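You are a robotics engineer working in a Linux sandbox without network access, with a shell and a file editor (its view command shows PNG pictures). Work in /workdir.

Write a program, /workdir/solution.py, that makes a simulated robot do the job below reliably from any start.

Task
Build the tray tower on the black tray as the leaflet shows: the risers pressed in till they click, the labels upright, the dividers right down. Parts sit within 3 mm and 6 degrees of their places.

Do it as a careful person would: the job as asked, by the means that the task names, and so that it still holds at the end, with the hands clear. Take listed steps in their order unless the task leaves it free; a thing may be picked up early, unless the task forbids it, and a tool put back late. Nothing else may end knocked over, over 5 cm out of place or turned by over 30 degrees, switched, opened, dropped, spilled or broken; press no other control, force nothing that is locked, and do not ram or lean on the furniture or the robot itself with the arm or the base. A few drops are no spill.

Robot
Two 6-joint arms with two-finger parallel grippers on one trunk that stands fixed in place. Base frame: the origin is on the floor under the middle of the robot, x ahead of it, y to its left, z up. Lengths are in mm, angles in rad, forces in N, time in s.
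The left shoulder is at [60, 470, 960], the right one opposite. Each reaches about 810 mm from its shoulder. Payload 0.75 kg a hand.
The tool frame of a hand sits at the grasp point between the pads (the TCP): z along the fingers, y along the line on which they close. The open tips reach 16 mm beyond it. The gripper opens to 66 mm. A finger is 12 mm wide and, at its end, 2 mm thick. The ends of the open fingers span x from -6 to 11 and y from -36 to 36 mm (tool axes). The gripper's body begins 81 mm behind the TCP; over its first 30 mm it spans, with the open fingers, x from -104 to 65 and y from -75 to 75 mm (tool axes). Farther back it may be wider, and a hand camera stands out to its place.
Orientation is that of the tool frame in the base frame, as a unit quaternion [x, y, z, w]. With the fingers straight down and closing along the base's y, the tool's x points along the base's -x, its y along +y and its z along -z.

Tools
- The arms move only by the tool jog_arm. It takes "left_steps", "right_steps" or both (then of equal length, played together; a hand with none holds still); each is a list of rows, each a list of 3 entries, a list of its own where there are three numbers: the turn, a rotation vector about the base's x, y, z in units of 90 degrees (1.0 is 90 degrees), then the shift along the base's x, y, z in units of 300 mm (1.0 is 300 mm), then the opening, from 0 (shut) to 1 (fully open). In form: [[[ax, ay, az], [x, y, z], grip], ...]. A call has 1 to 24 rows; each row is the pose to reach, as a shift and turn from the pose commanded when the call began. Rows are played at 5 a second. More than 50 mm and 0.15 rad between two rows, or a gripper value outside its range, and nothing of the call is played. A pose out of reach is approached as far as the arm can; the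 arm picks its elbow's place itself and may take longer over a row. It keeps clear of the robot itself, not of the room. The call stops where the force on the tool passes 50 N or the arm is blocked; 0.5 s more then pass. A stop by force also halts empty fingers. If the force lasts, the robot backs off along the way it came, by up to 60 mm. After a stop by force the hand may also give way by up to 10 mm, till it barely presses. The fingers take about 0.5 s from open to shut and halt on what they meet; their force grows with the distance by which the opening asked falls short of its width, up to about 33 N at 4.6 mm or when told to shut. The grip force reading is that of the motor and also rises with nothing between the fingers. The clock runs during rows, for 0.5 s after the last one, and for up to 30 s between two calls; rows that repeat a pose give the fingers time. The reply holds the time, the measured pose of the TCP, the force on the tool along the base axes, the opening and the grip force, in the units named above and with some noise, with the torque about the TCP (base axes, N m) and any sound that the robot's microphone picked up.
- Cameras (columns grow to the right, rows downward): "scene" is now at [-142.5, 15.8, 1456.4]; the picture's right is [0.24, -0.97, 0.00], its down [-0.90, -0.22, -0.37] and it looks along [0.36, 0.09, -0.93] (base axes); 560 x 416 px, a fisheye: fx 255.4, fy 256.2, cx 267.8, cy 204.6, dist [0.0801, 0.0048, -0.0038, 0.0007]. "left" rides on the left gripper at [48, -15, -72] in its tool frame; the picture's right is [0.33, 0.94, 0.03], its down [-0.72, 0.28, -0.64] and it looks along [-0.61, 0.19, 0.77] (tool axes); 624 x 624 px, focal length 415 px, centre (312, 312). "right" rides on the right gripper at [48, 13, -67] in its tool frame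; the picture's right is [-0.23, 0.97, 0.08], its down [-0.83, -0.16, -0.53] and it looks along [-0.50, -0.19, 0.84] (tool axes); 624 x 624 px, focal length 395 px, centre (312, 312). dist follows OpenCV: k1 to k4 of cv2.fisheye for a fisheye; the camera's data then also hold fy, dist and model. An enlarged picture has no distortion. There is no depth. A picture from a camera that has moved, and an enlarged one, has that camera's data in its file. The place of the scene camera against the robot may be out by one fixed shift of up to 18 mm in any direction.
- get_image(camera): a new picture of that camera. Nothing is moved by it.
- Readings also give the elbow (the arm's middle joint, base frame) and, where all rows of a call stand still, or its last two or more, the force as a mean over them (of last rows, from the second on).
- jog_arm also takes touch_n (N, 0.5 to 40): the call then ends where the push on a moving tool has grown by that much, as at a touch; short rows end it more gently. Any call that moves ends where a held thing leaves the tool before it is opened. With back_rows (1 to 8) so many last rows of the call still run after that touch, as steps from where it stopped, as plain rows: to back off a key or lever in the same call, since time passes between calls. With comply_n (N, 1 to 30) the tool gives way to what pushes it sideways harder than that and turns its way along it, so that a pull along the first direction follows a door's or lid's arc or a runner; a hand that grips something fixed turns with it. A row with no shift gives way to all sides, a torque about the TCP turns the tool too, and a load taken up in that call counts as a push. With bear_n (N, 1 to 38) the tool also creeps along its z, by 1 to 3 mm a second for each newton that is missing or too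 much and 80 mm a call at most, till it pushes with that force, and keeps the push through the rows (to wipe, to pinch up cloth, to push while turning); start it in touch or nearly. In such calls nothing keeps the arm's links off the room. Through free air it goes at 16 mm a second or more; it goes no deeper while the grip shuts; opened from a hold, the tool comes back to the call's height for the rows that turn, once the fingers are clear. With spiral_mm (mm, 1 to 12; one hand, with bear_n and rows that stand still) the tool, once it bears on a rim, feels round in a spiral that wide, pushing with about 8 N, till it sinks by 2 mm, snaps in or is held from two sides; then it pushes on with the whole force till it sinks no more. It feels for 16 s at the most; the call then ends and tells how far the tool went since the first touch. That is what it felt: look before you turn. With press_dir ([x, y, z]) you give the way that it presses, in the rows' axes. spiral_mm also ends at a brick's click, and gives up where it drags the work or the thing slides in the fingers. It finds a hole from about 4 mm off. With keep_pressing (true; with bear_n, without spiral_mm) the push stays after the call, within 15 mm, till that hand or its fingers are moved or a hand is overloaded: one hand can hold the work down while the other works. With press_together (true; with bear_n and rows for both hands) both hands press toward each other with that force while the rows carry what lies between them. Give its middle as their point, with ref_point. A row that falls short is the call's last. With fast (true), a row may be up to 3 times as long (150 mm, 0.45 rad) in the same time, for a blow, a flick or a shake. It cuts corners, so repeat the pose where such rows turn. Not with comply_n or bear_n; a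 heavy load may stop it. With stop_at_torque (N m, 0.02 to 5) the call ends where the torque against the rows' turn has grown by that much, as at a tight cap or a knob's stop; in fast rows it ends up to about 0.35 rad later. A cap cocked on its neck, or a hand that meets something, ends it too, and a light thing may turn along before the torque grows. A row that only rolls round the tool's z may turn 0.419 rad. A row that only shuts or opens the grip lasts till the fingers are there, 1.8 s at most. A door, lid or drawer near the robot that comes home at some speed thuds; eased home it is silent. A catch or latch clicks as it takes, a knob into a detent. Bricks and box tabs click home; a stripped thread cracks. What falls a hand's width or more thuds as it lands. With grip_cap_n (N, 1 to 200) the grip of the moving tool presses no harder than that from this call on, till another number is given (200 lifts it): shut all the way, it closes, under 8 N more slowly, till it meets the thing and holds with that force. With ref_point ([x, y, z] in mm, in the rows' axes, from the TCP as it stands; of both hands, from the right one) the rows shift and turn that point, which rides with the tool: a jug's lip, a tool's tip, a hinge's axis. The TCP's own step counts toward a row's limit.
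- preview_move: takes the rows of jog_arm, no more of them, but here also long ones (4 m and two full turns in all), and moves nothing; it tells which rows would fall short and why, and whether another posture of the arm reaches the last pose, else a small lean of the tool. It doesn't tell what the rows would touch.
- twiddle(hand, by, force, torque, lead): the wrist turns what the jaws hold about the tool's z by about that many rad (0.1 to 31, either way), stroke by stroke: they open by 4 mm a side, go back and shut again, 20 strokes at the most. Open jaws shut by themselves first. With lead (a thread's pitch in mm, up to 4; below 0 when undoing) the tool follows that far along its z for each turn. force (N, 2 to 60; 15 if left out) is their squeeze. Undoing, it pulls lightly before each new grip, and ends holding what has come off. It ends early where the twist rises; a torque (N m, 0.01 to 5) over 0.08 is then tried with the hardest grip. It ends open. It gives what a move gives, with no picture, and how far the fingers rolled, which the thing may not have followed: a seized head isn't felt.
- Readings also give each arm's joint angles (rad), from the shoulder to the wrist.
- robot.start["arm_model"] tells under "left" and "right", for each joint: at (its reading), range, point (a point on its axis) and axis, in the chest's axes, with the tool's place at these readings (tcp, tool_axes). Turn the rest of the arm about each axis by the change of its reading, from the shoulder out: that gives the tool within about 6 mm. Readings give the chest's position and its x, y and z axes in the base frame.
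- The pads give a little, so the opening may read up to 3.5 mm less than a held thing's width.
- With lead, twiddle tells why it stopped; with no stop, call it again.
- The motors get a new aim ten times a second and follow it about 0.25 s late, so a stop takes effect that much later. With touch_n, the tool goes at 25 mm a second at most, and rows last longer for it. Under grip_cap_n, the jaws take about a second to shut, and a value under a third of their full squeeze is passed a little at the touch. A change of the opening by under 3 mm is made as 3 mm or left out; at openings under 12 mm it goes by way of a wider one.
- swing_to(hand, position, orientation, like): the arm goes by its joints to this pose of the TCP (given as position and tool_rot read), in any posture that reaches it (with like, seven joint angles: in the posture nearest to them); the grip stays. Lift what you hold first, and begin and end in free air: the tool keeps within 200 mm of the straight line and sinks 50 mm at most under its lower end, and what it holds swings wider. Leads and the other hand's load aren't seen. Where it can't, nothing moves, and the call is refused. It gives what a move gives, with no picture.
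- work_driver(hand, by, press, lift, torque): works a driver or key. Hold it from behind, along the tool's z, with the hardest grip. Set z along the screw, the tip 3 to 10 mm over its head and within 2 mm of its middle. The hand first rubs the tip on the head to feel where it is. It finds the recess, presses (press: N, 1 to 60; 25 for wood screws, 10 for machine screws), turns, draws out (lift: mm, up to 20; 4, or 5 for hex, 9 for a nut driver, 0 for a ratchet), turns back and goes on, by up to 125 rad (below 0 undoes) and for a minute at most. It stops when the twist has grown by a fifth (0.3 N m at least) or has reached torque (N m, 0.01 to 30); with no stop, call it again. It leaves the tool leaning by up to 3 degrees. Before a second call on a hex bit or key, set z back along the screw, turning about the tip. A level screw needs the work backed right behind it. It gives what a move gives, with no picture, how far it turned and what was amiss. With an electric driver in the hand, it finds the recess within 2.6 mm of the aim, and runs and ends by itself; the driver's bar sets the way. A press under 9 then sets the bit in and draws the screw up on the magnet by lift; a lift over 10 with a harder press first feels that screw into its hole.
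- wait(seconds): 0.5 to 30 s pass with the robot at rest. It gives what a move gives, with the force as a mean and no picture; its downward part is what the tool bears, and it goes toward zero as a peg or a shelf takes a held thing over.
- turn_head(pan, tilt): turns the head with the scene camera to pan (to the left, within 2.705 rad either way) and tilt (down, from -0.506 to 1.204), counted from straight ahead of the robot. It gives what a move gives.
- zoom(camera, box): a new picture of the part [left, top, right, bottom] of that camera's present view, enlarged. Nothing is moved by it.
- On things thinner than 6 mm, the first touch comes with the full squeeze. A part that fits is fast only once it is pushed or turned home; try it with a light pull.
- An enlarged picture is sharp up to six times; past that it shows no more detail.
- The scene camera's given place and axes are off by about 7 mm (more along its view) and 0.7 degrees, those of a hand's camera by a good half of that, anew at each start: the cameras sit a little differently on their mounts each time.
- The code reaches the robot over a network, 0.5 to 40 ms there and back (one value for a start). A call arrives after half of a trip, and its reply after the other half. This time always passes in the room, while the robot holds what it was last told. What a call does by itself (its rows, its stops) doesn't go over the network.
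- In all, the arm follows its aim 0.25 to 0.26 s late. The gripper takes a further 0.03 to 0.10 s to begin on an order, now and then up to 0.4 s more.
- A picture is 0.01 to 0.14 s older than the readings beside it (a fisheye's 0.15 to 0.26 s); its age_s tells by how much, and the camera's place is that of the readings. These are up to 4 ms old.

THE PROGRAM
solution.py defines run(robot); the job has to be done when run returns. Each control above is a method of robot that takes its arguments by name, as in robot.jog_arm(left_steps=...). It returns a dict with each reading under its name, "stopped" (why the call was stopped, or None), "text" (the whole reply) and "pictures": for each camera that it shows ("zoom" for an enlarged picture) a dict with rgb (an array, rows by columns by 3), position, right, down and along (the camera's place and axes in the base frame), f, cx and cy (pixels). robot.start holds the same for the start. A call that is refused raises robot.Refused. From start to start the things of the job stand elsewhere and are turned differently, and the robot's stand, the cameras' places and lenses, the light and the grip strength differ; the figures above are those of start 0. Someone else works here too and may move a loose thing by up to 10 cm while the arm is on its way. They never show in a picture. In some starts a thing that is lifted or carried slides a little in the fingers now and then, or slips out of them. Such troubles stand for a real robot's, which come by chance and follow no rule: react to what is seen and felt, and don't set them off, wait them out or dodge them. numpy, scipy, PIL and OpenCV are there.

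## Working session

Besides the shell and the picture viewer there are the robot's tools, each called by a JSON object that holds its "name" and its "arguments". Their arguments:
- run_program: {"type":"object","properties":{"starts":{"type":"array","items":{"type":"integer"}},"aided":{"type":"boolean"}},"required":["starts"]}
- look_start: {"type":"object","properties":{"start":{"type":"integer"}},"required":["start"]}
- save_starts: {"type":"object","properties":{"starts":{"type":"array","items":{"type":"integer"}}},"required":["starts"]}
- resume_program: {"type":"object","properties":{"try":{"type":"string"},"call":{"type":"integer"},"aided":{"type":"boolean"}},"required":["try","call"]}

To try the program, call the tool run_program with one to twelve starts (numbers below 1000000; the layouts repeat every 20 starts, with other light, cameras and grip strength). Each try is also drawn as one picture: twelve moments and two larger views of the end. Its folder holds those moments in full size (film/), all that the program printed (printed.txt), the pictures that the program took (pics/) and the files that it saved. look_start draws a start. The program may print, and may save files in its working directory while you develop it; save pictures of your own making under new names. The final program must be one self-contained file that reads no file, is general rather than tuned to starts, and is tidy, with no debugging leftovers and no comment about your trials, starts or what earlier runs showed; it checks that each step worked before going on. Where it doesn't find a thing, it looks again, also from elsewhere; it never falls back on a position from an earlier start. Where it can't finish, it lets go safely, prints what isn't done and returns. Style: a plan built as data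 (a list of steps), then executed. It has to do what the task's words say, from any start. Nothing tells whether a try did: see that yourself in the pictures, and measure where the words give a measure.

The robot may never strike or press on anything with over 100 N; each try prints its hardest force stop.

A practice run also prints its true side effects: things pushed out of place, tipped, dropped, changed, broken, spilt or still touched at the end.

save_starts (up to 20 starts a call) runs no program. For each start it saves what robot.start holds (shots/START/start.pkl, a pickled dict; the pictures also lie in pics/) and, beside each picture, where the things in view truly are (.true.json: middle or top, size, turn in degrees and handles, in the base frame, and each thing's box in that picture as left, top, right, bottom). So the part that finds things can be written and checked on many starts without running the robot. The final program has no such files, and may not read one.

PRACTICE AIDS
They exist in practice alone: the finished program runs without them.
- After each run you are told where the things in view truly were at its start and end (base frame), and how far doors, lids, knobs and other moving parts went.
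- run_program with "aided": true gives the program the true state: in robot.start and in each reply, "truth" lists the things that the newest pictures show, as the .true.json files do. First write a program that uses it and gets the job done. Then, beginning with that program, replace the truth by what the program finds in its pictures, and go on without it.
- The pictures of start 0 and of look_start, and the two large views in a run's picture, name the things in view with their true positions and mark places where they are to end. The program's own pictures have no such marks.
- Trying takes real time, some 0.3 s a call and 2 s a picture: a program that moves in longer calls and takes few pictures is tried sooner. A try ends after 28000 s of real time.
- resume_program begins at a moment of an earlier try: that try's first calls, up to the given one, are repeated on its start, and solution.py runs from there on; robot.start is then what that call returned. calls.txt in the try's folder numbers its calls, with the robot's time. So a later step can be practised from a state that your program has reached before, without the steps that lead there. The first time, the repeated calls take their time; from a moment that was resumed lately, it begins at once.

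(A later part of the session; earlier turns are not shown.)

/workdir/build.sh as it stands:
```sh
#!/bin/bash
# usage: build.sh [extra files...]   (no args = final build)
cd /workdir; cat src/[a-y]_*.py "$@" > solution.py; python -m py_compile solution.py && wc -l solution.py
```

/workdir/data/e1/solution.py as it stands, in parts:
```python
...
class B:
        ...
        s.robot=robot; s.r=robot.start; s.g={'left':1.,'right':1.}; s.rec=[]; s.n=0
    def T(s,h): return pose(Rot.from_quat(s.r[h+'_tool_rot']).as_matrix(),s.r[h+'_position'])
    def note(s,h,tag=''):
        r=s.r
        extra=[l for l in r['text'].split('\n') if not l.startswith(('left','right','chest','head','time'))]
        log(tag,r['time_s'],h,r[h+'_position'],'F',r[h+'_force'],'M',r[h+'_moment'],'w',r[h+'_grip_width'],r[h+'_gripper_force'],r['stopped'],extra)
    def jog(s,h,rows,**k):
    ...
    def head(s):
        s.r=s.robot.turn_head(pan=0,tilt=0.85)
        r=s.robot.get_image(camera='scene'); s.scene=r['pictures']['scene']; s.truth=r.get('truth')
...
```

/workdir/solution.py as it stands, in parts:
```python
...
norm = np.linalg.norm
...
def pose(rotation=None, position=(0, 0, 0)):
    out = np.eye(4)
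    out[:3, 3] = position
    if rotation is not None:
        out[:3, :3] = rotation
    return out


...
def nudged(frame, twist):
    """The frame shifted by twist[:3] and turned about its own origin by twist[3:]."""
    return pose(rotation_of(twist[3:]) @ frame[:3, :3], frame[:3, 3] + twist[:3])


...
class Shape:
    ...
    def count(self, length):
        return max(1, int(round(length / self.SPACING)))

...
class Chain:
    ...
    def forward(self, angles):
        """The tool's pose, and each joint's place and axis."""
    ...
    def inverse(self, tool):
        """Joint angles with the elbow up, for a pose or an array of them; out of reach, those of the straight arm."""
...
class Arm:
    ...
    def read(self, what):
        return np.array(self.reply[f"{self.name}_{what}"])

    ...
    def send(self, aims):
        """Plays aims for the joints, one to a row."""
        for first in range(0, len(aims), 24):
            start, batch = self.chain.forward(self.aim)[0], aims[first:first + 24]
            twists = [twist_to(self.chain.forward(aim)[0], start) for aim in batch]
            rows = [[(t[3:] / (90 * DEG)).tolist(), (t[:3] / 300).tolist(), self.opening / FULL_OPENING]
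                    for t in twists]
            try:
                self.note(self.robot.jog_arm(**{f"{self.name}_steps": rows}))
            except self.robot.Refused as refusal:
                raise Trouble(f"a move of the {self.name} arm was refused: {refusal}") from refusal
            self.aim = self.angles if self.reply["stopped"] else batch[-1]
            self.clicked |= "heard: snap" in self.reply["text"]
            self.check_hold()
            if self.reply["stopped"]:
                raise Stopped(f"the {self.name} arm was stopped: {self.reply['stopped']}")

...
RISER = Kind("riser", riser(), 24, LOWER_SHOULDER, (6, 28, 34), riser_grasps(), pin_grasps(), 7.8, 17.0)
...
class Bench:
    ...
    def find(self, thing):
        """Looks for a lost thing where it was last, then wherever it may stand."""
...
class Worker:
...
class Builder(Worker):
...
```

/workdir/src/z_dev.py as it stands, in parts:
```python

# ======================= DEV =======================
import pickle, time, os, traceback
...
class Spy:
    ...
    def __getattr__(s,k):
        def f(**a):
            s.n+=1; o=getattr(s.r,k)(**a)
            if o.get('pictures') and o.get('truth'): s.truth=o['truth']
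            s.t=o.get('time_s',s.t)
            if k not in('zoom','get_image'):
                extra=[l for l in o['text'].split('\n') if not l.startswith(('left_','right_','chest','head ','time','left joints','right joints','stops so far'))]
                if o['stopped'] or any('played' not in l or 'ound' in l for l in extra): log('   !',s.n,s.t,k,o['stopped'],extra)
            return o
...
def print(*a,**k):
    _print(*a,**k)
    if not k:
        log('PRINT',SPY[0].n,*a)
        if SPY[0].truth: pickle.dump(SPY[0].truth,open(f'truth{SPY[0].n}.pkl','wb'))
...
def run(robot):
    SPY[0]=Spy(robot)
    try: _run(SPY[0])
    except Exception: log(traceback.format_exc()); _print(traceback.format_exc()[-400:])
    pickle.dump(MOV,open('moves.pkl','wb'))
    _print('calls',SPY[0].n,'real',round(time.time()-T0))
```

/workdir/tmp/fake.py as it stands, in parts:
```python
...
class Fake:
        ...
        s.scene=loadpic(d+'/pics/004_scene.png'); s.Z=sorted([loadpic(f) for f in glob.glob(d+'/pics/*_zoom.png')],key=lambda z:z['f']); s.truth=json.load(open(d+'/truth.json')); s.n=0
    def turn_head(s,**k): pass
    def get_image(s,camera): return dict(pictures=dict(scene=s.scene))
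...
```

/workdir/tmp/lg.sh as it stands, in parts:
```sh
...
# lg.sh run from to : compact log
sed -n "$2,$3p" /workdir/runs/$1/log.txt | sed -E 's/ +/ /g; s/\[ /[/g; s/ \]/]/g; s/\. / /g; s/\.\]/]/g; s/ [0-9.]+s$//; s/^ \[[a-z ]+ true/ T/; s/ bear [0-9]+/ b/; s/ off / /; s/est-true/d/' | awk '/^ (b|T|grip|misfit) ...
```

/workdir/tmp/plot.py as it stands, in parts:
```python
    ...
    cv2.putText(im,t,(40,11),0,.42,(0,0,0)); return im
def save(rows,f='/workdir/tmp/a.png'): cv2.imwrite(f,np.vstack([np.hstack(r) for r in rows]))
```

{"name": "run_program", "arguments": {"starts": [40,59,44,47,50,53,51,52,48,57], "aided": true}}

```text
start 40: the program ran to its end; ended at 115 s after 70 calls; force stops 0; side effects: tw base is still touched; picture: runs/016_start40/film.png
truly, at the start (base frame, mm): memo tray middle [629.0, 70.0, 768.0], turned -89.0 degrees; memo tray middle [592.0, 342.0, 768.0], turned -89.0 degrees; pen tray middle [535.0, -149.0, 764.0], turned -90.0 degrees; label plate middle [432.0, 482.0, 768.0], turned 71.0 degrees; label plate middle [467.0, 470.0, 768.0], turned 71.0 degrees; long divider middle [630.0, -301.0, 768.0], turned -1.0 degrees; short divider middle [630.0, -323.0, 768.0], turned -1.0 degrees; short divider middle [629.0, -345.0, 768.0], turned -1.0 degrees; short divider middle [629.0, -367.0, 768.0], turned -1.0 degrees; tray riser middle [558.0, 509.0, 791.0], turned 109.0 degrees; tray riser middle [593.0, 521.0, 791.0], turned 109.0 degrees; tray riser middle [628.0, 534.0, 791.0], turned 109.0 degrees; tray riser middle [663.0, 546.0, 791.0], turned 34.0 degrees; tray riser middle [570.0, 476.0, 791.0], turned 109.0 degrees; tray riser middle [605.0, 488.0, 791.0], turned -22.0 degrees; tray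 riser middle [640.0, 500.0, 791.0], turned -98.0 degrees
truly, at the end (base frame, mm): memo tray middle [553.0, 109.0, 779.0], turned -79.0 degrees; memo tray middle [592.0, 342.0, 768.0], turned -89.0 degrees; pen tray middle [535.0, -149.0, 764.0], turned -90.0 degrees; label plate middle [432.0, 482.0, 768.0], turned 71.0 degrees; label plate middle [467.0, 470.0, 768.0], turned 71.0 degrees; long divider middle [630.0, -301.0, 768.0], turned -1.0 degrees; short divider middle [630.0, -323.0, 768.0], turned -1.0 degrees; short divider middle [629.0, -345.0, 768.0], turned -1.0 degrees; short divider middle [629.0, -367.0, 768.0], turned -1.0 degrees; label holder middle [449.0, 476.0, 756.0], turned -109.0 degrees; riser holder middle [616.0, 511.0, 761.0], turned -71.0 degrees; leaflet middle [873.0, 97.0, 878.0], turned -87.0 degrees
f,*a)
              ~~~~~^^^^^^^^^
  File "solution.py", line 2102, in <lambda>
    trace(Arm,'bear',lambda a,T,F,st:log('    bear',SPY[0].n,f'{F:.0f}N','off',(carry(a.hand.frame(),PINCH)-carry(PT[0],PINCH)).round(1),'F',a.read('force'),'CLICK'*a.clicked))
                                                               ^^^^^^^
TypeError: unsupported format string passed to numpy.ndarray.__format__

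calls 70 real 145

start 59: the program ran to its end; ended at 117 s after 69 calls; force stops 0; side effects: tw base is still touched; picture: runs/016_start59/film.png
truly, at the start (base frame, mm): memo tray middle [575.0, -43.0, 776.0], turned -79.0 degrees; memo tray middle [530.0, 178.0, 776.0], turned -73.0 degrees; pen tray middle [557.0, -277.0, 772.0], turned -74.0 degrees; label plate middle [324.0, 329.0, 776.0], turned -95.0 degrees; label plate middle [362.0, 325.0, 776.0], turned -95.0 degrees; long divider middle [691.0, -407.0, 776.0], turned 177.0 degrees; short divider middle [689.0, -431.0, 776.0], turned 177.0 degrees; short divider middle [688.0, -454.0, 776.0], turned 177.0 degrees; short divider middle [687.0, -477.0, 776.0], turned 177.0 degrees; tray riser middle [439.0, 375.0, 801.0], turned 170.0 degrees; tray riser middle [478.0, 378.0, 801.0], turned -155.0 degrees; tray riser middle [516.0, 382.0, 801.0], turned 158.0 degrees; tray riser middle [555.0, 385.0, 801.0], turned 50.0 degrees; tray riser middle [416.0, 346.0, 801.0], turned 105.0 degrees; tray riser middle [481.0, 342.0, 801.0], turned -73.0 degrees; tray riser middle [520.0, 345.0, 801.0], turned 88.0 degrees
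truly, at the end (base frame, mm): memo tray middle [547.0, -43.0, 789.0], turned -59.0 degrees; memo tray middle [530.0, 178.0, 776.0], turned -73.0 degrees; pen tray middle [557.0, -277.0, 772.0], turned -74.0 degrees; label plate middle [324.0, 329.0, 776.0], turned -95.0 degrees; label plate middle [362.0, 325.0, 776.0], turned -95.0 degrees; long divider middle [691.0, -407.0, 776.0], turned 177.0 degrees; short divider middle [688.0, -454.0, 776.0], turned 177.0 degrees; tray riser middle [439.0, 375.0, 801.0], turned 170.0 degrees; tray riser middle [478.0, 378.0, 801.0], turned -155.0 degrees; tray riser middle [516.0, 382.0, 801.0], turned 158.0 degrees; tray riser middle [555.0, 385.0, 801.0], turned 50.0 degrees; tray riser middle [416.0, 346.0, 801.0], turned 105.0 degrees; tray riser middle [481.0, 342.0, 801.0], turned -73.0 degrees; tray riser middle [520.0, 345.0, 801.0], turned 88.0 degrees; tray riser middle [558.0, 348.0, 801.0], turned 95.0 degrees; leaflet middle [805.0, 50.0, 885.0], turned -77.0 degrees
f,*a)
              ~~~~~^^^^^^^^^
  File "solution.py", line 2102, in <lambda>
    trace(Arm,'bear',lambda a,T,F,st:log('    bear',SPY[0].n,f'{F:.0f}N','off',(carry(a.hand.frame(),PINCH)-carry(PT[0],PINCH)).round(1),'F',a.read('force'),'CLICK'*a.clicked))
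                                                               ^^^^^^^
TypeError: unsupported format string passed to numpy.ndarray.__format__

calls 69 real 153

start 44: the program ran to its end; ended at 115 s after 68 calls; force stops 0; side effects: tw label0 is still touched; picture: runs/016_start44/film.png
truly, at the start (base frame, mm): memo tray middle [485.0, -164.0, 772.0], turned -103.0 degrees; memo tray middle [526.0, 77.0, 772.0], turned -104.0 degrees; pen tray middle [436.0, -397.0, 768.0], turned -103.0 degrees; label plate middle [486.0, 263.0, 772.0], turned 72.0 degrees; label plate middle [445.0, 276.0, 772.0], turned 72.0 degrees; long divider middle [396.0, -586.0, 772.0], turned -12.0 degrees; short divider middle [401.0, -561.0, 772.0], turned -12.0 degrees; short divider middle [406.0, -536.0, 772.0], turned -12.0 degrees; short divider middle [390.0, -611.0, 772.0], turned -12.0 degrees; tray riser middle [582.0, 308.0, 800.0], turned 173.0 degrees; tray riser middle [620.0, 288.0, 800.0], turned -160.0 degrees; tray riser middle [657.0, 268.0, 800.0], turned 3.0 degrees; tray riser middle [695.0, 248.0, 800.0], turned 45.0 degrees; tray riser middle [563.0, 272.0, 800.0], turned 62.0 degrees; tray riser middle [600.0, 252.0, 800.0], turned 124.0 degrees; tray riser middle [638.0, 232.0, 800.0], turned -83.0 degrees
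truly, at the end (base frame, mm): memo tray middle [485.0, -164.0, 772.0], turned -103.0 degrees; memo tray middle [526.0, 77.0, 772.0], turned -104.0 degrees; pen tray middle [436.0, -397.0, 768.0], turned -103.0 degrees; label plate middle [364.0, -137.0, 791.0], turned -103.0 degrees; label plate middle [443.0, 278.0, 772.0], turned 73.0 degrees; long divider middle [396.0, -586.0, 772.0], turned -12.0 degrees; short divider middle [401.0, -561.0, 772.0], turned -12.0 degrees; short divider middle [406.0, -536.0, 772.0], turned -12.0 degrees; short divider middle [390.0, -611.0, 772.0], turned -12.0 degrees; tray riser middle [582.0, 308.0, 800.0], turned 173.0 degrees; tray riser middle [620.0, 288.0, 800.0], turned -160.0 degrees; tray riser middle [563.0, 272.0, 800.0], turned 62.0 degrees; tray riser middle [600.0, 252.0, 800.0], turned 124.0 degrees; tray riser middle [638.0, 232.0, 800.0], turned -83.0 degrees; tray riser middle [676.0, 212.0, 800.0], turned 85.0 degrees; leaflet middle [747.0, -239.0, 886.0], turned -102.0 degrees
f,*a)
              ~~~~~^^^^^^^^^
  File "solution.py", line 2102, in <lambda>
    trace(Arm,'bear',lambda a,T,F,st:log('    bear',SPY[0].n,f'{F:.0f}N','off',(carry(a.hand.frame(),PINCH)-carry(PT[0],PINCH)).round(1),'F',a.read('force'),'CLICK'*a.clicked))
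                                                               ^^^^^^^
TypeError: unsupported format string passed to numpy.ndarray.__format__

calls 68 real 159

start 47: the program ran to its end; ended at 153 s after 89 calls; force stops 0; side effects: tw label1 is still touched; picture: runs/016_start47/film.png
truly, at the start (base frame, mm): memo tray middle [533.0, -168.0, 772.0], turned -102.0 degrees; memo tray middle [468.0, -386.0, 772.0], turned 82.0 degrees; pen tray middle [545.0, 107.0, 768.0], turned 71.0 degrees; label plate middle [482.0, 308.0, 772.0], turned 100.0 degrees; label plate middle [521.0, 314.0, 772.0], turned 100.0 degrees; long divider middle [547.0, -542.0, 772.0], turned -15.0 degrees; tray riser middle [597.0, 291.0, 797.0], turned -13.0 degrees; tray riser middle [636.0, 298.0, 797.0], turned -49.0 degrees; tray riser middle [603.0, 254.0, 797.0], turned 14.0 degrees; oblong stamp middle [493.0, 595.0, 783.0], turned -50.0 degrees; round stamp middle [559.0, 700.0, 783.0], turned -39.0 degrees; round stamp middle [539.0, 532.0, 783.0], turned -130.0 degrees; round stamp middle [581.0, 592.0, 783.0], turned -107.0 degrees; oblong stamp middle [622.0, 699.0, 783.0], turned -147.0 degrees
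truly, at the end (base frame, mm): memo tray middle [533.0, -168.0, 772.0], turned -102.0 degrees; memo tray middle [468.0, -386.0, 772.0], turned 82.0 degrees; pen tray middle [545.0, 107.0, 768.0], turned 71.0 degrees; label plate middle [420.0, -144.0, 787.0], turned -102.0 degrees; label plate middle [519.0, 316.0, 772.0], turned 100.0 degrees; long divider middle [547.0, -542.0, 772.0], turned -15.0 degrees; short divider middle [540.0, -565.0, 772.0], turned -15.0 degrees; short divider middle [534.0, -588.0, 772.0], turned -15.0 degrees; short divider middle [528.0, -611.0, 772.0], turned -15.0 degrees; tray riser middle [597.0, 291.0, 797.0], turned -13.0 degrees; leaflet middle [785.0, -217.0, 894.0], turned -99.0 degrees; divider holder middle [537.0, -577.0, 759.0], turned -105.0 degrees
f,*a)
              ~~~~~^^^^^^^^^
  File "solution.py", line 2102, in <lambda>
    trace(Arm,'bear',lambda a,T,F,st:log('    bear',SPY[0].n,f'{F:.0f}N','off',(carry(a.hand.frame(),PINCH)-carry(PT[0],PINCH)).round(1),'F',a.read('force'),'CLICK'*a.clicked))
                                                               ^^^^^^^
TypeError: unsupported format string passed to numpy.ndarray.__format__

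calls 89 real 194

start 50: the program ran to its end; ended at 113 s after 68 calls; force stops 0; side effects: tw label0 is still touched; picture: runs/016_start50/film.png
truly, at the start (base frame, mm): memo tray middle [457.0, 81.0, 768.0], turned -77.0 degrees; memo tray middle [461.0, -159.0, 768.0], turned 95.0 degrees; pen tray middle [420.0, 310.0, 764.0], turned 98.0 degrees; label plate middle [313.0, 499.0, 768.0], turned 79.0 degrees; label plate middle [352.0, 492.0, 768.0], turned 79.0 degrees; long divider middle [575.0, -283.0, 768.0], turned 14.0 degrees; short divider middle [581.0, -306.0, 768.0], turned 14.0 degrees; short divider middle [587.0, -330.0, 768.0], turned 14.0 degrees; short divider middle [593.0, -353.0, 768.0], turned 14.0 degrees; tray riser middle [422.0, 545.0, 794.0], turned 76.0 degrees; tray riser middle [460.0, 532.0, 794.0], turned -137.0 degrees; tray riser middle [498.0, 519.0, 794.0], turned 59.0 degrees; tray riser middle [537.0, 507.0, 794.0], turned 72.0 degrees; tray riser middle [410.0, 508.0, 794.0], turned 98.0 degrees; tray riser middle [448.0, 496.0, 794.0], turned 173.0 degrees; tray riser middle [486.0, 483.0, 794.0], turned 44.0 degrees
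truly, at the end (base frame, mm): memo tray middle [457.0, 81.0, 768.0], turned -77.0 degrees; memo tray middle [461.0, -159.0, 768.0], turned 95.0 degrees; pen tray middle [420.0, 310.0, 764.0], turned 98.0 degrees; label plate middle [343.0, 54.0, 785.0], turned -77.0 degrees; label plate middle [351.0, 492.0, 768.0], turned 80.0 degrees; long divider middle [575.0, -283.0, 768.0], turned 14.0 degrees; short divider middle [581.0, -306.0, 768.0], turned 14.0 degrees; short divider middle [587.0, -330.0, 768.0], turned 14.0 degrees; short divider middle [593.0, -353.0, 768.0], turned 14.0 degrees; leaflet middle [727.0, 117.0, 887.0], turned -79.0 degrees; divider holder middle [584.0, -318.0, 756.0], turned -76.0 degrees; label holder middle [331.0, 495.0, 755.0], turned -100.0 degrees
f,*a)
              ~~~~~^^^^^^^^^
  File "solution.py", line 2102, in <lambda>
    trace(Arm,'bear',lambda a,T,F,st:log('    bear',SPY[0].n,f'{F:.0f}N','off',(carry(a.hand.frame(),PINCH)-carry(PT[0],PINCH)).round(1),'F',a.read('force'),'CLICK'*a.clicked))
                                                               ^^^^^^^
TypeError: unsupported format string passed to numpy.ndarray.__format__

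calls 68 real 146

start 53: the program ran to its end; ended at 111 s after 69 calls; force stops 0; side effects: tw label1 is still touched; picture: runs/016_start53/film.png
truly, at the start (base frame, mm): memo tray middle [449.0, -43.0, 774.0], turned -94.0 degrees; memo tray middle [461.0, 207.0, 774.0], turned -105.0 degrees; pen tray middle [387.0, -298.0, 770.0], turned -94.0 degrees; label plate middle [478.0, 398.0, 774.0], turned 67.0 degrees; label plate middle [516.0, 382.0, 774.0], turned 67.0 degrees; long divider middle [353.0, -434.0, 774.0], turned 3.0 degrees; short divider middle [354.0, -459.0, 774.0], turned 3.0 degrees; short divider middle [355.0, -484.0, 774.0], turned 3.0 degrees; short divider middle [356.0, -508.0, 774.0], turned 3.0 degrees; tray riser middle [595.0, 385.0, 800.0], turned 89.0 degrees; tray riser middle [636.0, 384.0, 800.0], turned 89.0 degrees; tray riser middle [677.0, 384.0, 800.0], turned 162.0 degrees; tray riser middle [719.0, 384.0, 800.0], turned 89.0 degrees; tray riser middle [594.0, 345.0, 800.0], turned -11.0 degrees; tray riser middle [636.0, 345.0, 800.0], turned 89.0 degrees; tray riser middle [677.0, 345.0, 800.0], turned -11.0 degrees
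truly, at the end (base frame, mm): memo tray middle [449.0, -43.0, 774.0], turned -94.0 degrees; memo tray middle [461.0, 207.0, 774.0], turned -105.0 degrees; pen tray middle [387.0, -298.0, 770.0], turned -94.0 degrees; label plate middle [328.0, -33.0, 788.0], turned -94.0 degrees; long divider middle [353.0, -434.0, 774.0], turned 3.0 degrees; short divider middle [354.0, -459.0, 774.0], turned 3.0 degrees; short divider middle [355.0, -484.0, 774.0], turned 3.0 degrees; short divider middle [356.0, -508.0, 774.0], turned 3.0 degrees; tray riser middle [595.0, 385.0, 800.0], turned 89.0 degrees; tray riser middle [636.0, 384.0, 800.0], turned 89.0 degrees; tray riser middle [677.0, 384.0, 800.0], turned 162.0 degrees; tray riser middle [719.0, 384.0, 800.0], turned 89.0 degrees; tray riser middle [594.0, 345.0, 800.0], turned -11.0 degrees; tray riser middle [636.0, 345.0, 800.0], turned 89.0 degrees; tray riser middle [677.0, 345.0, 800.0], turned -11.0 degrees; leaflet middle [706.0, -96.0, 890.0], turned -100.0 degrees
f,*a)
              ~~~~~^^^^^^^^^
  File "solution.py", line 2102, in <lambda>
    trace(Arm,'bear',lambda a,T,F,st:log('    bear',SPY[0].n,f'{F:.0f}N','off',(carry(a.hand.frame(),PINCH)-carry(PT[0],PINCH)).round(1),'F',a.read('force'),'CLICK'*a.clicked))
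                                                               ^^^^^^^
TypeError: unsupported format string passed to numpy.ndarray.__format__

calls 69 real 134

start 51: the program ran to its end; ended at 145 s after 86 calls; force stops 0; side effects: tw label0 is still touched; picture: runs/016_start51/film.png
truly, at the start (base frame, mm): memo tray middle [457.0, -62.0, 766.0], turned -97.0 degrees; memo tray middle [462.0, 178.0, 766.0], turned -88.0 degrees; pen tray middle [409.0, -287.0, 762.0], turned -89.0 degrees; label plate middle [316.0, 348.0, 766.0], turned -109.0 degrees; label plate middle [352.0, 336.0, 766.0], turned -109.0 degrees; long divider middle [566.0, -421.0, 760.0], turned 10.0 degrees; short divider middle [578.0, -460.0, 766.0], turned 4.0 degrees; short divider middle [580.0, -483.0, 766.0], turned 4.0 degrees; short divider middle [581.0, -505.0, 766.0], turned 4.0 degrees; tray riser middle [476.0, 348.0, 790.0], turned 124.0 degrees; tray riser middle [508.0, 370.0, 790.0], turned -148.0 degrees; tray riser middle [539.0, 391.0, 790.0], turned -63.0 degrees; tray riser middle [571.0, 412.0, 790.0], turned -59.0 degrees; tray riser middle [497.0, 319.0, 790.0], turned 124.0 degrees; tray riser middle [528.0, 340.0, 790.0], turned 124.0 degrees; tray riser middle [560.0, 361.0, 790.0], turned 124.0 degrees
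truly, at the end (base frame, mm): memo tray middle [457.0, -62.0, 766.0], turned -97.0 degrees; memo tray middle [462.0, 178.0, 766.0], turned -88.0 degrees; pen tray middle [409.0, -287.0, 762.0], turned -89.0 degrees; label plate middle [348.0, -49.0, 784.0], turned 83.0 degrees; label plate middle [352.0, 336.0, 766.0], turned -109.0 degrees; long divider middle [566.0, -421.0, 760.0], turned 10.0 degrees; short divider middle [578.0, -460.0, 766.0], turned 4.0 degrees; short divider middle [580.0, -483.0, 766.0], turned 4.0 degrees; short divider middle [581.0, -505.0, 766.0], turned 4.0 degrees; tray riser middle [595.0, 360.0, 789.0], turned 171.0 degrees; leaflet middle [738.0, -136.0, 886.0], turned -89.0 degrees; label holder middle [334.0, 342.0, 753.0], turned -109.0 degrees
f,*a)
              ~~~~~^^^^^^^^^
  File "solution.py", line 2102, in <lambda>
    trace(Arm,'bear',lambda a,T,F,st:log('    bear',SPY[0].n,f'{F:.0f}N','off',(carry(a.hand.frame(),PINCH)-carry(PT[0],PINCH)).round(1),'F',a.read('force'),'CLICK'*a.clicked))
                                                               ^^^^^^^
TypeError: unsupported format string passed to numpy.ndarray.__format__

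calls 86 real 172

start 52: the program ran to its end; ended at 131 s after 91 calls; force stops 0; side effects: tw label1 is still touched; picture: runs/016_start52/film.png
truly, at the start (base frame, mm): memo tray middle [492.0, -5.0, 761.0], turned -91.0 degrees; memo tray middle [470.0, 246.0, 761.0], turned -78.0 degrees; pen tray middle [471.0, -260.0, 757.0], turned -99.0 degrees; label plate middle [396.0, 437.0, 761.0], turned -100.0 degrees; label plate middle [437.0, 430.0, 761.0], turned 80.0 degrees; long divider middle [517.0, -450.0, 761.0], turned 176.0 degrees; short divider middle [519.0, -425.0, 761.0], turned 176.0 degrees; short divider middle [516.0, -474.0, 761.0], turned -4.0 degrees; short divider middle [514.0, -499.0, 761.0], turned -4.0 degrees; tray riser middle [577.0, 439.0, 788.0], turned 37.0 degrees; tray riser middle [618.0, 440.0, 788.0], turned 61.0 degrees; tray riser middle [659.0, 440.0, 788.0], turned -140.0 degrees; tray riser middle [699.0, 462.0, 787.0], turned 130.0 degrees; tray riser middle [577.0, 400.0, 788.0], turned 107.0 degrees; tray riser middle [618.0, 401.0, 788.0], turned 91.0 degrees; tray riser middle [659.0, 401.0, 788.0], turned 91.0 degrees
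truly, at the end (base frame, mm): memo tray middle [492.0, -5.0, 761.0], turned -91.0 degrees; memo tray middle [470.0, 246.0, 761.0], turned -78.0 degrees; pen tray middle [471.0, -260.0, 757.0], turned -99.0 degrees; label plate middle [373.0, -6.0, 776.0], turned 89.0 degrees; long divider middle [517.0, -450.0, 761.0], turned 176.0 degrees; short divider middle [519.0, -425.0, 761.0], turned 176.0 degrees; short divider middle [516.0, -474.0, 761.0], turned -4.0 degrees; short divider middle [514.0, -499.0, 761.0], turned -4.0 degrees; tray riser middle [618.0, 440.0, 788.0], turned 61.0 degrees; tray riser middle [618.0, 401.0, 788.0], turned 91.0 degrees; tray riser middle [659.0, 401.0, 788.0], turned 91.0 degrees; tray riser middle [700.0, 402.0, 788.0], turned 34.0 degrees; leaflet middle [738.0, -22.0, 878.0], turned -95.0 degrees; label holder middle [416.0, 434.0, 748.0], turned -100.0 degrees
no grasp takes the green label to its place
no grasp takes the green label to its place
f,*a)
              ~~~~~^^^^^^^^^
  File "solution.py", line 2102, in <lambda>
    trace(Arm,'bear',lambda a,T,F,st:log('    bear',SPY[0].n,f'{F:.0f}N','off',(carry(a.hand.frame(),PINCH)-carry(PT[0],PINCH)).round(1),'F',a.read('force'),'CLICK'*a.clicked))
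                                                               ^^^^^^^
TypeError: unsupported format string passed to numpy.ndarray.__format__

calls 91 real 171

start 48: the program ran to its end; ended at 114 s after 69 calls; force stops 0; side effects: tw label1 is still touched; picture: runs/016_start48/film.png
truly, at the start (base frame, mm): memo tray middle [489.0, -61.0, 762.0], turned -85.0 degrees; memo tray middle [411.0, 177.0, 762.0], turned -80.0 degrees; pen tray middle [489.0, -284.0, 759.0], turned -88.0 degrees; label plate middle [354.0, 357.0, 762.0], turned 98.0 degrees; label plate middle [390.0, 363.0, 762.0], turned 98.0 degrees; long divider middle [471.0, -502.0, 762.0], turned 0.0 degrees; short divider middle [471.0, -480.0, 762.0], turned 0.0 degrees; short divider middle [471.0, -458.0, 762.0], turned 0.0 degrees; short divider middle [471.0, -524.0, 762.0], turned 0.0 degrees; tray riser middle [606.0, 425.0, 786.0], turned -129.0 degrees; tray riser middle [641.0, 412.0, 786.0], turned -22.0 degrees; tray riser middle [676.0, 398.0, 786.0], turned -98.0 degrees; tray riser middle [594.0, 391.0, 786.0], turned 69.0 degrees; tray riser middle [629.0, 378.0, 786.0], turned 69.0 degrees; tray riser middle [663.0, 365.0, 786.0], turned 100.0 degrees; tray riser middle [698.0, 352.0, 786.0], turned 69.0 degrees
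truly, at the end (base frame, mm): memo tray middle [489.0, -61.0, 762.0], turned -85.0 degrees; memo tray middle [411.0, 177.0, 762.0], turned -80.0 degrees; pen tray middle [489.0, -284.0, 759.0], turned -88.0 degrees; label plate middle [381.0, -73.0, 784.0], turned -84.0 degrees; label plate middle [391.0, 363.0, 762.0], turned 98.0 degrees; long divider middle [471.0, -502.0, 762.0], turned 0.0 degrees; short divider middle [471.0, -480.0, 762.0], turned 0.0 degrees; short divider middle [471.0, -458.0, 762.0], turned 0.0 degrees; short divider middle [471.0, -524.0, 762.0], turned 0.0 degrees; leaflet middle [748.0, -43.0, 868.0], turned -90.0 degrees; label holder middle [373.0, 360.0, 750.0], turned -82.0 degrees; divider holder middle [471.0, -491.0, 751.0], turned -90.0 degrees
f,*a)
              ~~~~~^^^^^^^^^
  File "solution.py", line 2102, in <lambda>
    trace(Arm,'bear',lambda a,T,F,st:log('    bear',SPY[0].n,f'{F:.0f}N','off',(carry(a.hand.frame(),PINCH)-carry(PT[0],PINCH)).round(1),'F',a.read('force'),'CLICK'*a.clicked))
                                                               ^^^^^^^
TypeError: unsupported format string passed to numpy.ndarray.__format__

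calls 69 real 139

start 57: the program ran to its end; ended at 164 s after 105 calls; force stops 0; side effects: tw label1 is still touched; picture: runs/016_start57/film.png
truly, at the start (base frame, mm): memo tray middle [416.0, 32.0, 768.0], turned -93.0 degrees; memo tray middle [396.0, -210.0, 768.0], turned 85.0 degrees; pen tray middle [503.0, 273.0, 764.0], turned 99.0 degrees; label plate middle [477.0, 467.0, 768.0], turned 110.0 degrees; label plate middle [441.0, 454.0, 768.0], turned 110.0 degrees; short divider middle [395.0, -414.0, 768.0], turned -12.0 degrees; tray riser middle [581.0, 450.0, 792.0], turned 12.0 degrees; tray riser middle [619.0, 448.0, 792.0], turned 30.0 degrees; tray riser middle [657.0, 446.0, 792.0], turned 68.0 degrees; tray riser middle [685.0, 465.0, 791.0], turned 142.0 degrees; tray riser middle [579.0, 414.0, 792.0], turned -110.0 degrees; tray riser middle [617.0, 412.0, 792.0], turned 87.0 degrees; tray riser middle [656.0, 410.0, 792.0], turned 157.0 degrees; tray riser middle [694.0, 408.0, 792.0], turned 154.0 degrees; label holder middle [459.0, 461.0, 755.0], turned -70.0 degrees; leaflet middle [718.0, -40.0, 890.0], turned -96.0 degrees
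truly, at the end (base frame, mm): memo tray middle [416.0, 32.0, 768.0], turned -93.0 degrees; memo tray middle [396.0, -210.0, 768.0], turned 85.0 degrees; pen tray middle [503.0, 273.0, 764.0], turned 99.0 degrees; label plate middle [304.0, 37.0, 781.0], turned 88.0 degrees; long divider middle [408.0, -347.0, 768.0], turned -12.0 degrees; short divider middle [404.0, -369.0, 768.0], turned -12.0 degrees; short divider middle [399.0, -392.0, 768.0], turned -12.0 degrees; short divider middle [395.0, -414.0, 768.0], turned -12.0 degrees; tray riser middle [579.0, 414.0, 792.0], turned -110.0 degrees; leaflet middle [718.0, -40.0, 890.0], turned -96.0 degrees; divider holder middle [401.0, -380.0, 756.0], turned -102.0 degrees
f,*a)
              ~~~~~^^^^^^^^^
  File "solution.py", line 2102, in <lambda>
    trace(Arm,'bear',lambda a,T,F,st:log('    bear',SPY[0].n,f'{F:.0f}N','off',(carry(a.hand.frame(),PINCH)-carry(PT[0],PINCH)).round(1),'F',a.read('force'),'CLICK'*a.clicked))
                                                               ^^^^^^^
TypeError: unsupported format string passed to numpy.ndarray.__format__

calls 105 real 188
```

```bash
cd /workdir && sed -i 's/lambda a,T,F,st:log/lambda a,T,st,F:log/' src/z_dev.py && sed -i 's/_print(traceback.format_exc()\[-400:\])/_print(traceback.format_exc()[-90:])/' src/z_dev.py && cat > tmp/smoke.py <<'E'
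"""offline flow test of solution.py: ideal arms, no hand pictures"""
import sys,os,pickle; sys.path.insert(0,'/workdir/tmp')
from fake import Fake
os.makedirs('/tmp/smoke'+sys.argv[1],exist_ok=True); os.chdir('/tmp/smoke'+sys.argv[1])
src=open('/workdir/solution.py').read(); i=src.find('# ======================= DEV'); i=len(src) if i<0 else i
exec(compile(src[:i],'solution.py','exec'))
observe=lambda *a,**k: []
Arm.find_fingers=lambda s: True
Arm.shoot=lambda s: B[0].bench.tiles[0]
exec(compile('\n'*src[:i].count('\n')+src[i:],'solution.py','exec')); observe=lambda *a,**k: []
B=[]; _i=Builder.__init__
def init(s,r): B.append(s); _i(s,r)
Builder.__init__=init
_see=Worker.see
def see(s,arms,things):
    sh=s.bench.head.shoot; s.bench.head.shoot=lambda p: s.bench.tiles[0]
    try: _see(s,arms,things)
    finally: s.bench.head.shoot=sh
Worker.see=see
class Sim(Fake):
    def __init__(s,n):
        super().__init__(n); s.state={k:v for k,v in s.start.items() if k not in('pictures',)}; s.jogs=0
        s.T={h:pose(Rotation.from_quat(s.start[h+'_tool_rot']).as_matrix(),s.start[h+'_position']) for h in('left','right')}; s.q={}
    def jog_arm(s,**k):
        s.jogs+=1; (key,rows),=[(a,b) for a,b in k.items() if a.endswith('steps')]; h=key[:-6]; arm=B[0].arms[h=='right']; last=np.zeros((2,3))
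        for r in rows:
            d=np.array(r[:2])-last; last=np.array(r[:2]); assert norm(d[1])*300<50.01 and 0<=r[2]<=1
        s.T[h]=nudged(s.T[h],np.r_[last[1]*300,last[0]*np.pi/2]); c=arm.chain.inverse(s.T[h]); s.q[h]=np.clip(s.q.get(h,arm.angles),c-Arm.STICTION,c+Arm.STICTION); T=arm.chain.forward(s.q[h])[0]
        f=sys._getframe(); text=''
        while f:
            if f.f_code.co_name=='push_in' and f.f_locals['part'].kind is RISER: text='heard: snap'
            f=f.f_back
        s.state=dict(s.state,stopped=None,text=text,**{h+'_position':T[:3,3],h+'_tool_rot':Rotation.from_matrix(T[:3,:3]).as_quat(),h+'_grip_width':rows[-1][2]*66 or arm.grasp.width})
        return s.state
r=Sim(int(sys.argv[1])); run(r); print('jogs',r.jogs,file=sys.stderr)
E
./build.sh src/z_dev.py; export OMP_NUM_THREADS=1 OPENBLAS_NUM_THREADS=1; (time python tmp/smoke.py 0 2>&1 | tail -20) 2>&1 | grep -v "^$\|user\|sys" & python tmp/smoke.py 7 2>&1 | tail; wait; for s in 52 57 51; do echo; echo == $s; grep -v "^      \|grip\|True" runs/016_start$s/log.txt | head -40 | cut -c1-150 | grep -v "^  *L0\|File\|~\|^    [a-eg-z]"; done
```

```text
2119 solution.py
jogs 0
e "solution.py", line 2032, in f
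AttributeError: 'NoneType' object has no attribute 'get'
calls 1 real 0
real	0m1.362s
jogs 0
e "solution.py", line 2032, in f
AttributeError: 'NoneType' object has no attribute 'get'

calls 1 real 0

== 52
> 16 15.1 r61 calibrate right
> 30 57.9 r85 calibrate left
> 46 88.7 r113 hunt
= 46 88.7 r114 do green label[-120.5    0.     3. ]
PRINT 46 no grasp takes the green label to its place
> 46 88.7 r115 recover
> 57 98.0 r130 hunt
PRINT 57 no grasp takes the green label to its place
> 57 98.0 r130 recover
> 66 98.0 r141 hunt
> 66 98.0 r141 pick green label l0@[ 0.  0. 23.]
> 80 117.0 r154 put left
Traceback (most recent call last):

== 57
    find riser False [ 0.  0. 36.] lean 0 1.0s
    find riser False [ 0.  0. 36.] lean 0 0.4s
> 17 15.7 r64 calibrate right
> 31 58.9 r86 calibrate left
> 47 89.7 r117 hunt
    find riser False [ 0.  0. 36.] lean 0 1.9s
    find riser False [ 0.  0. 36.] lean 0 1.8s
    find riser False [ 0.  0. 36.] lean 0 1.1s
    find riser False [ 0.  0. 36.] lean 0 1.3s
    find riser False [ 0.  0. 36.] lean 0 0.8s
    find riser False [ 0.  0. 36.] lean 0 0.9s
    find riser False [ 0.  0. 36.] lean 0 0.9s
    find riser False [ 0.  0. 36.] lean 0 0.9s
    find riser False [ 0.  0. 36.] lean 0 0.9s
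    find riser False [ 0.  0. 36.] lean 0 0.8s
= 81 137.7 r160 do green label[-120.5    0.     3. ]
> 81 137.7 r160 pick green label l0@[ 0.  0. 23.]
> 95 151.4 r173 put left
Traceback (most recent call last):

== 51
    find riser False [ 0.  0. 36.] lean 0 1.0s
    find riser False [ 0.  0. 36.] lean 0 0.7s
> 16 15.7 r79 calibrate right
> 30 58.8 r99 calibrate left
> 46 88.5 r121 hunt
    find riser False [ 0.  0. 35.] lean 0 0.9s
    find riser False [ 0.  0. 35.] lean 0 1.0s
    find riser False [ 0.  0. 35.] lean 0 1.0s
    find riser False [ 0.  0. 35.] lean 0 0.9s
= 62 113.1 r142 do red label[-120.5    0.     3. ]
> 62 113.1 r142 pick red label l10@[ 0.  0. 23.]
> 77 133.5 r159 put left
Traceback (most recent call last):
```

```bash
cd /workdir && sed -i 's/def turn_head(s,\*\*k): pass/def turn_head(s,**k): return dict(text="",stopped=None)/' tmp/fake.py; export OMP_NUM_THREADS=1 OPENBLAS_NUM_THREADS=1; (python tmp/smoke.py 0 > tmp/a.txt 2>&1 &) ; for s in 52 57 51; do grep "find.*True" runs/016_start$s/log.txt | sed -E 's/ +/ /g; s/find //; s/True//; s/lean.*//; s/\.//g' | grep -v "divider\|tray" | head -24 | tr -d '\n'; echo; done; ls runs/016_start57/pics | grep png | tr '\n' ' ' | cut -c1-900
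```

```text
 green label  [ 453 -452 771]  red label  [417 423 771]  rack  [617 415 764]  riser  [557 395 797]  riser  [556 434 797]  riser  [598 396 797]  riser  [597 434 797]  riser  [638 397 797]  riser  [638 435 797]  riser  [679 397 797]  riser  [677 458 797]  green label  [ 467 -451 763]  red label  [431 434 763]  rack  [632 425 756]  riser  [572 405 789]  riser  [571 444 789]  riser  [613 406 789]  riser  [613 445 789]  riser  [654 407 789]  riser  [654 446 789]  riser  [695 407 789]  riser  [693 468 789]  green label  [390 440 763]  red label  [431 434 763] 
 green label  [479 476 768]  red label  [443 464 768]  rack  [639 441 761]  riser  [581 426 791]  riser  [582 462 791]  riser  [619 424 791]  riser  [621 460 792]  riser  [658 423 792]  riser  [659 459 792]  riser  [696 421 792] 
 green label  [369 326 767]  red label  [332 339 767]  rack  [551 356 760]  riser  [494 339 791]  riser  [514 309 791]  riser  [526 361 791]  riser  [547 330 791]  riser  [558 382 791]  riser  [578 352 791]  riser  [590 404 791]  riser  [596 363 792] 
000_left.png 000_right.png 000_scene.png 002_scene.png 010_zoom.png 011_zoom.png 012_zoom.png 013_zoom.png 014_zoom.png 016_zoom.png 018_zoom.png 019_zoom.png 020_zoom.png 021_zoom.png 025_right.png 027_right.png 028_right.png 031_right.png 034_right.png 036_right.png 039_right.png 046_left.png 048_left.png 049_left.png 052_left.png 055_left.png 057_left.png 060_left.png 065_right.png 066_zoom.png 069_right.png 070_zoom.png 072_right.png 073_zoom.png 076_right.png 077_zoom.png 082_left.png 083_zoom.png 085_left.png 086_zoom.png 089_left.png 090_zoom.png 092_left.png 093_zoom.png 095_left.png 096_zoom.png 099_left.png 100_zoom.png 102_left.png 103_zoom.png 105_left.png 106_zoom.png 114_left.png 115_zoom.png 118_left.png 119_zoom.png 121_left.png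 122_zoom.png 
```

```bash
cd /workdir && tail -20 tmp/a.txt && wc -l src/*.py && ls runs
```

```text
   195 src/a_geom.py
   125 src/b_shapes.py
    78 src/base0.py
   290 src/c_vision.py
    60 src/d_kin.py
   234 src/e_world.py
   231 src/f_arm.py
   113 src/g_kit.py
   240 src/h_bench.py
   224 src/i_plan.py
   204 src/j_work.py
   104 src/k_job.py
    99 src/z_dev.py
  2197 total
003_start0
004_start0
004_start1
004_start2
005_start10
005_start11
005_start3
005_start4
005_start5
005_start6
005_start7
005_start8
005_start9
006_start12
006_start13
006_start14
006_start15
006_start16
006_start17
006_start18
006_start19
007_start21
008_start1
008_start23
008_start32
009_start1
009_start14
010_start1
011_start1
011_start14
012_start1
012_start14
013_start10
013_start15
014_start10
014_start13
014_start4
014_start7
015_start10
015_start4
016_start40
016_start44
016_start47
016_start48
016_start50
016_start51
016_start52
016_start53
016_start57
016_start59
```

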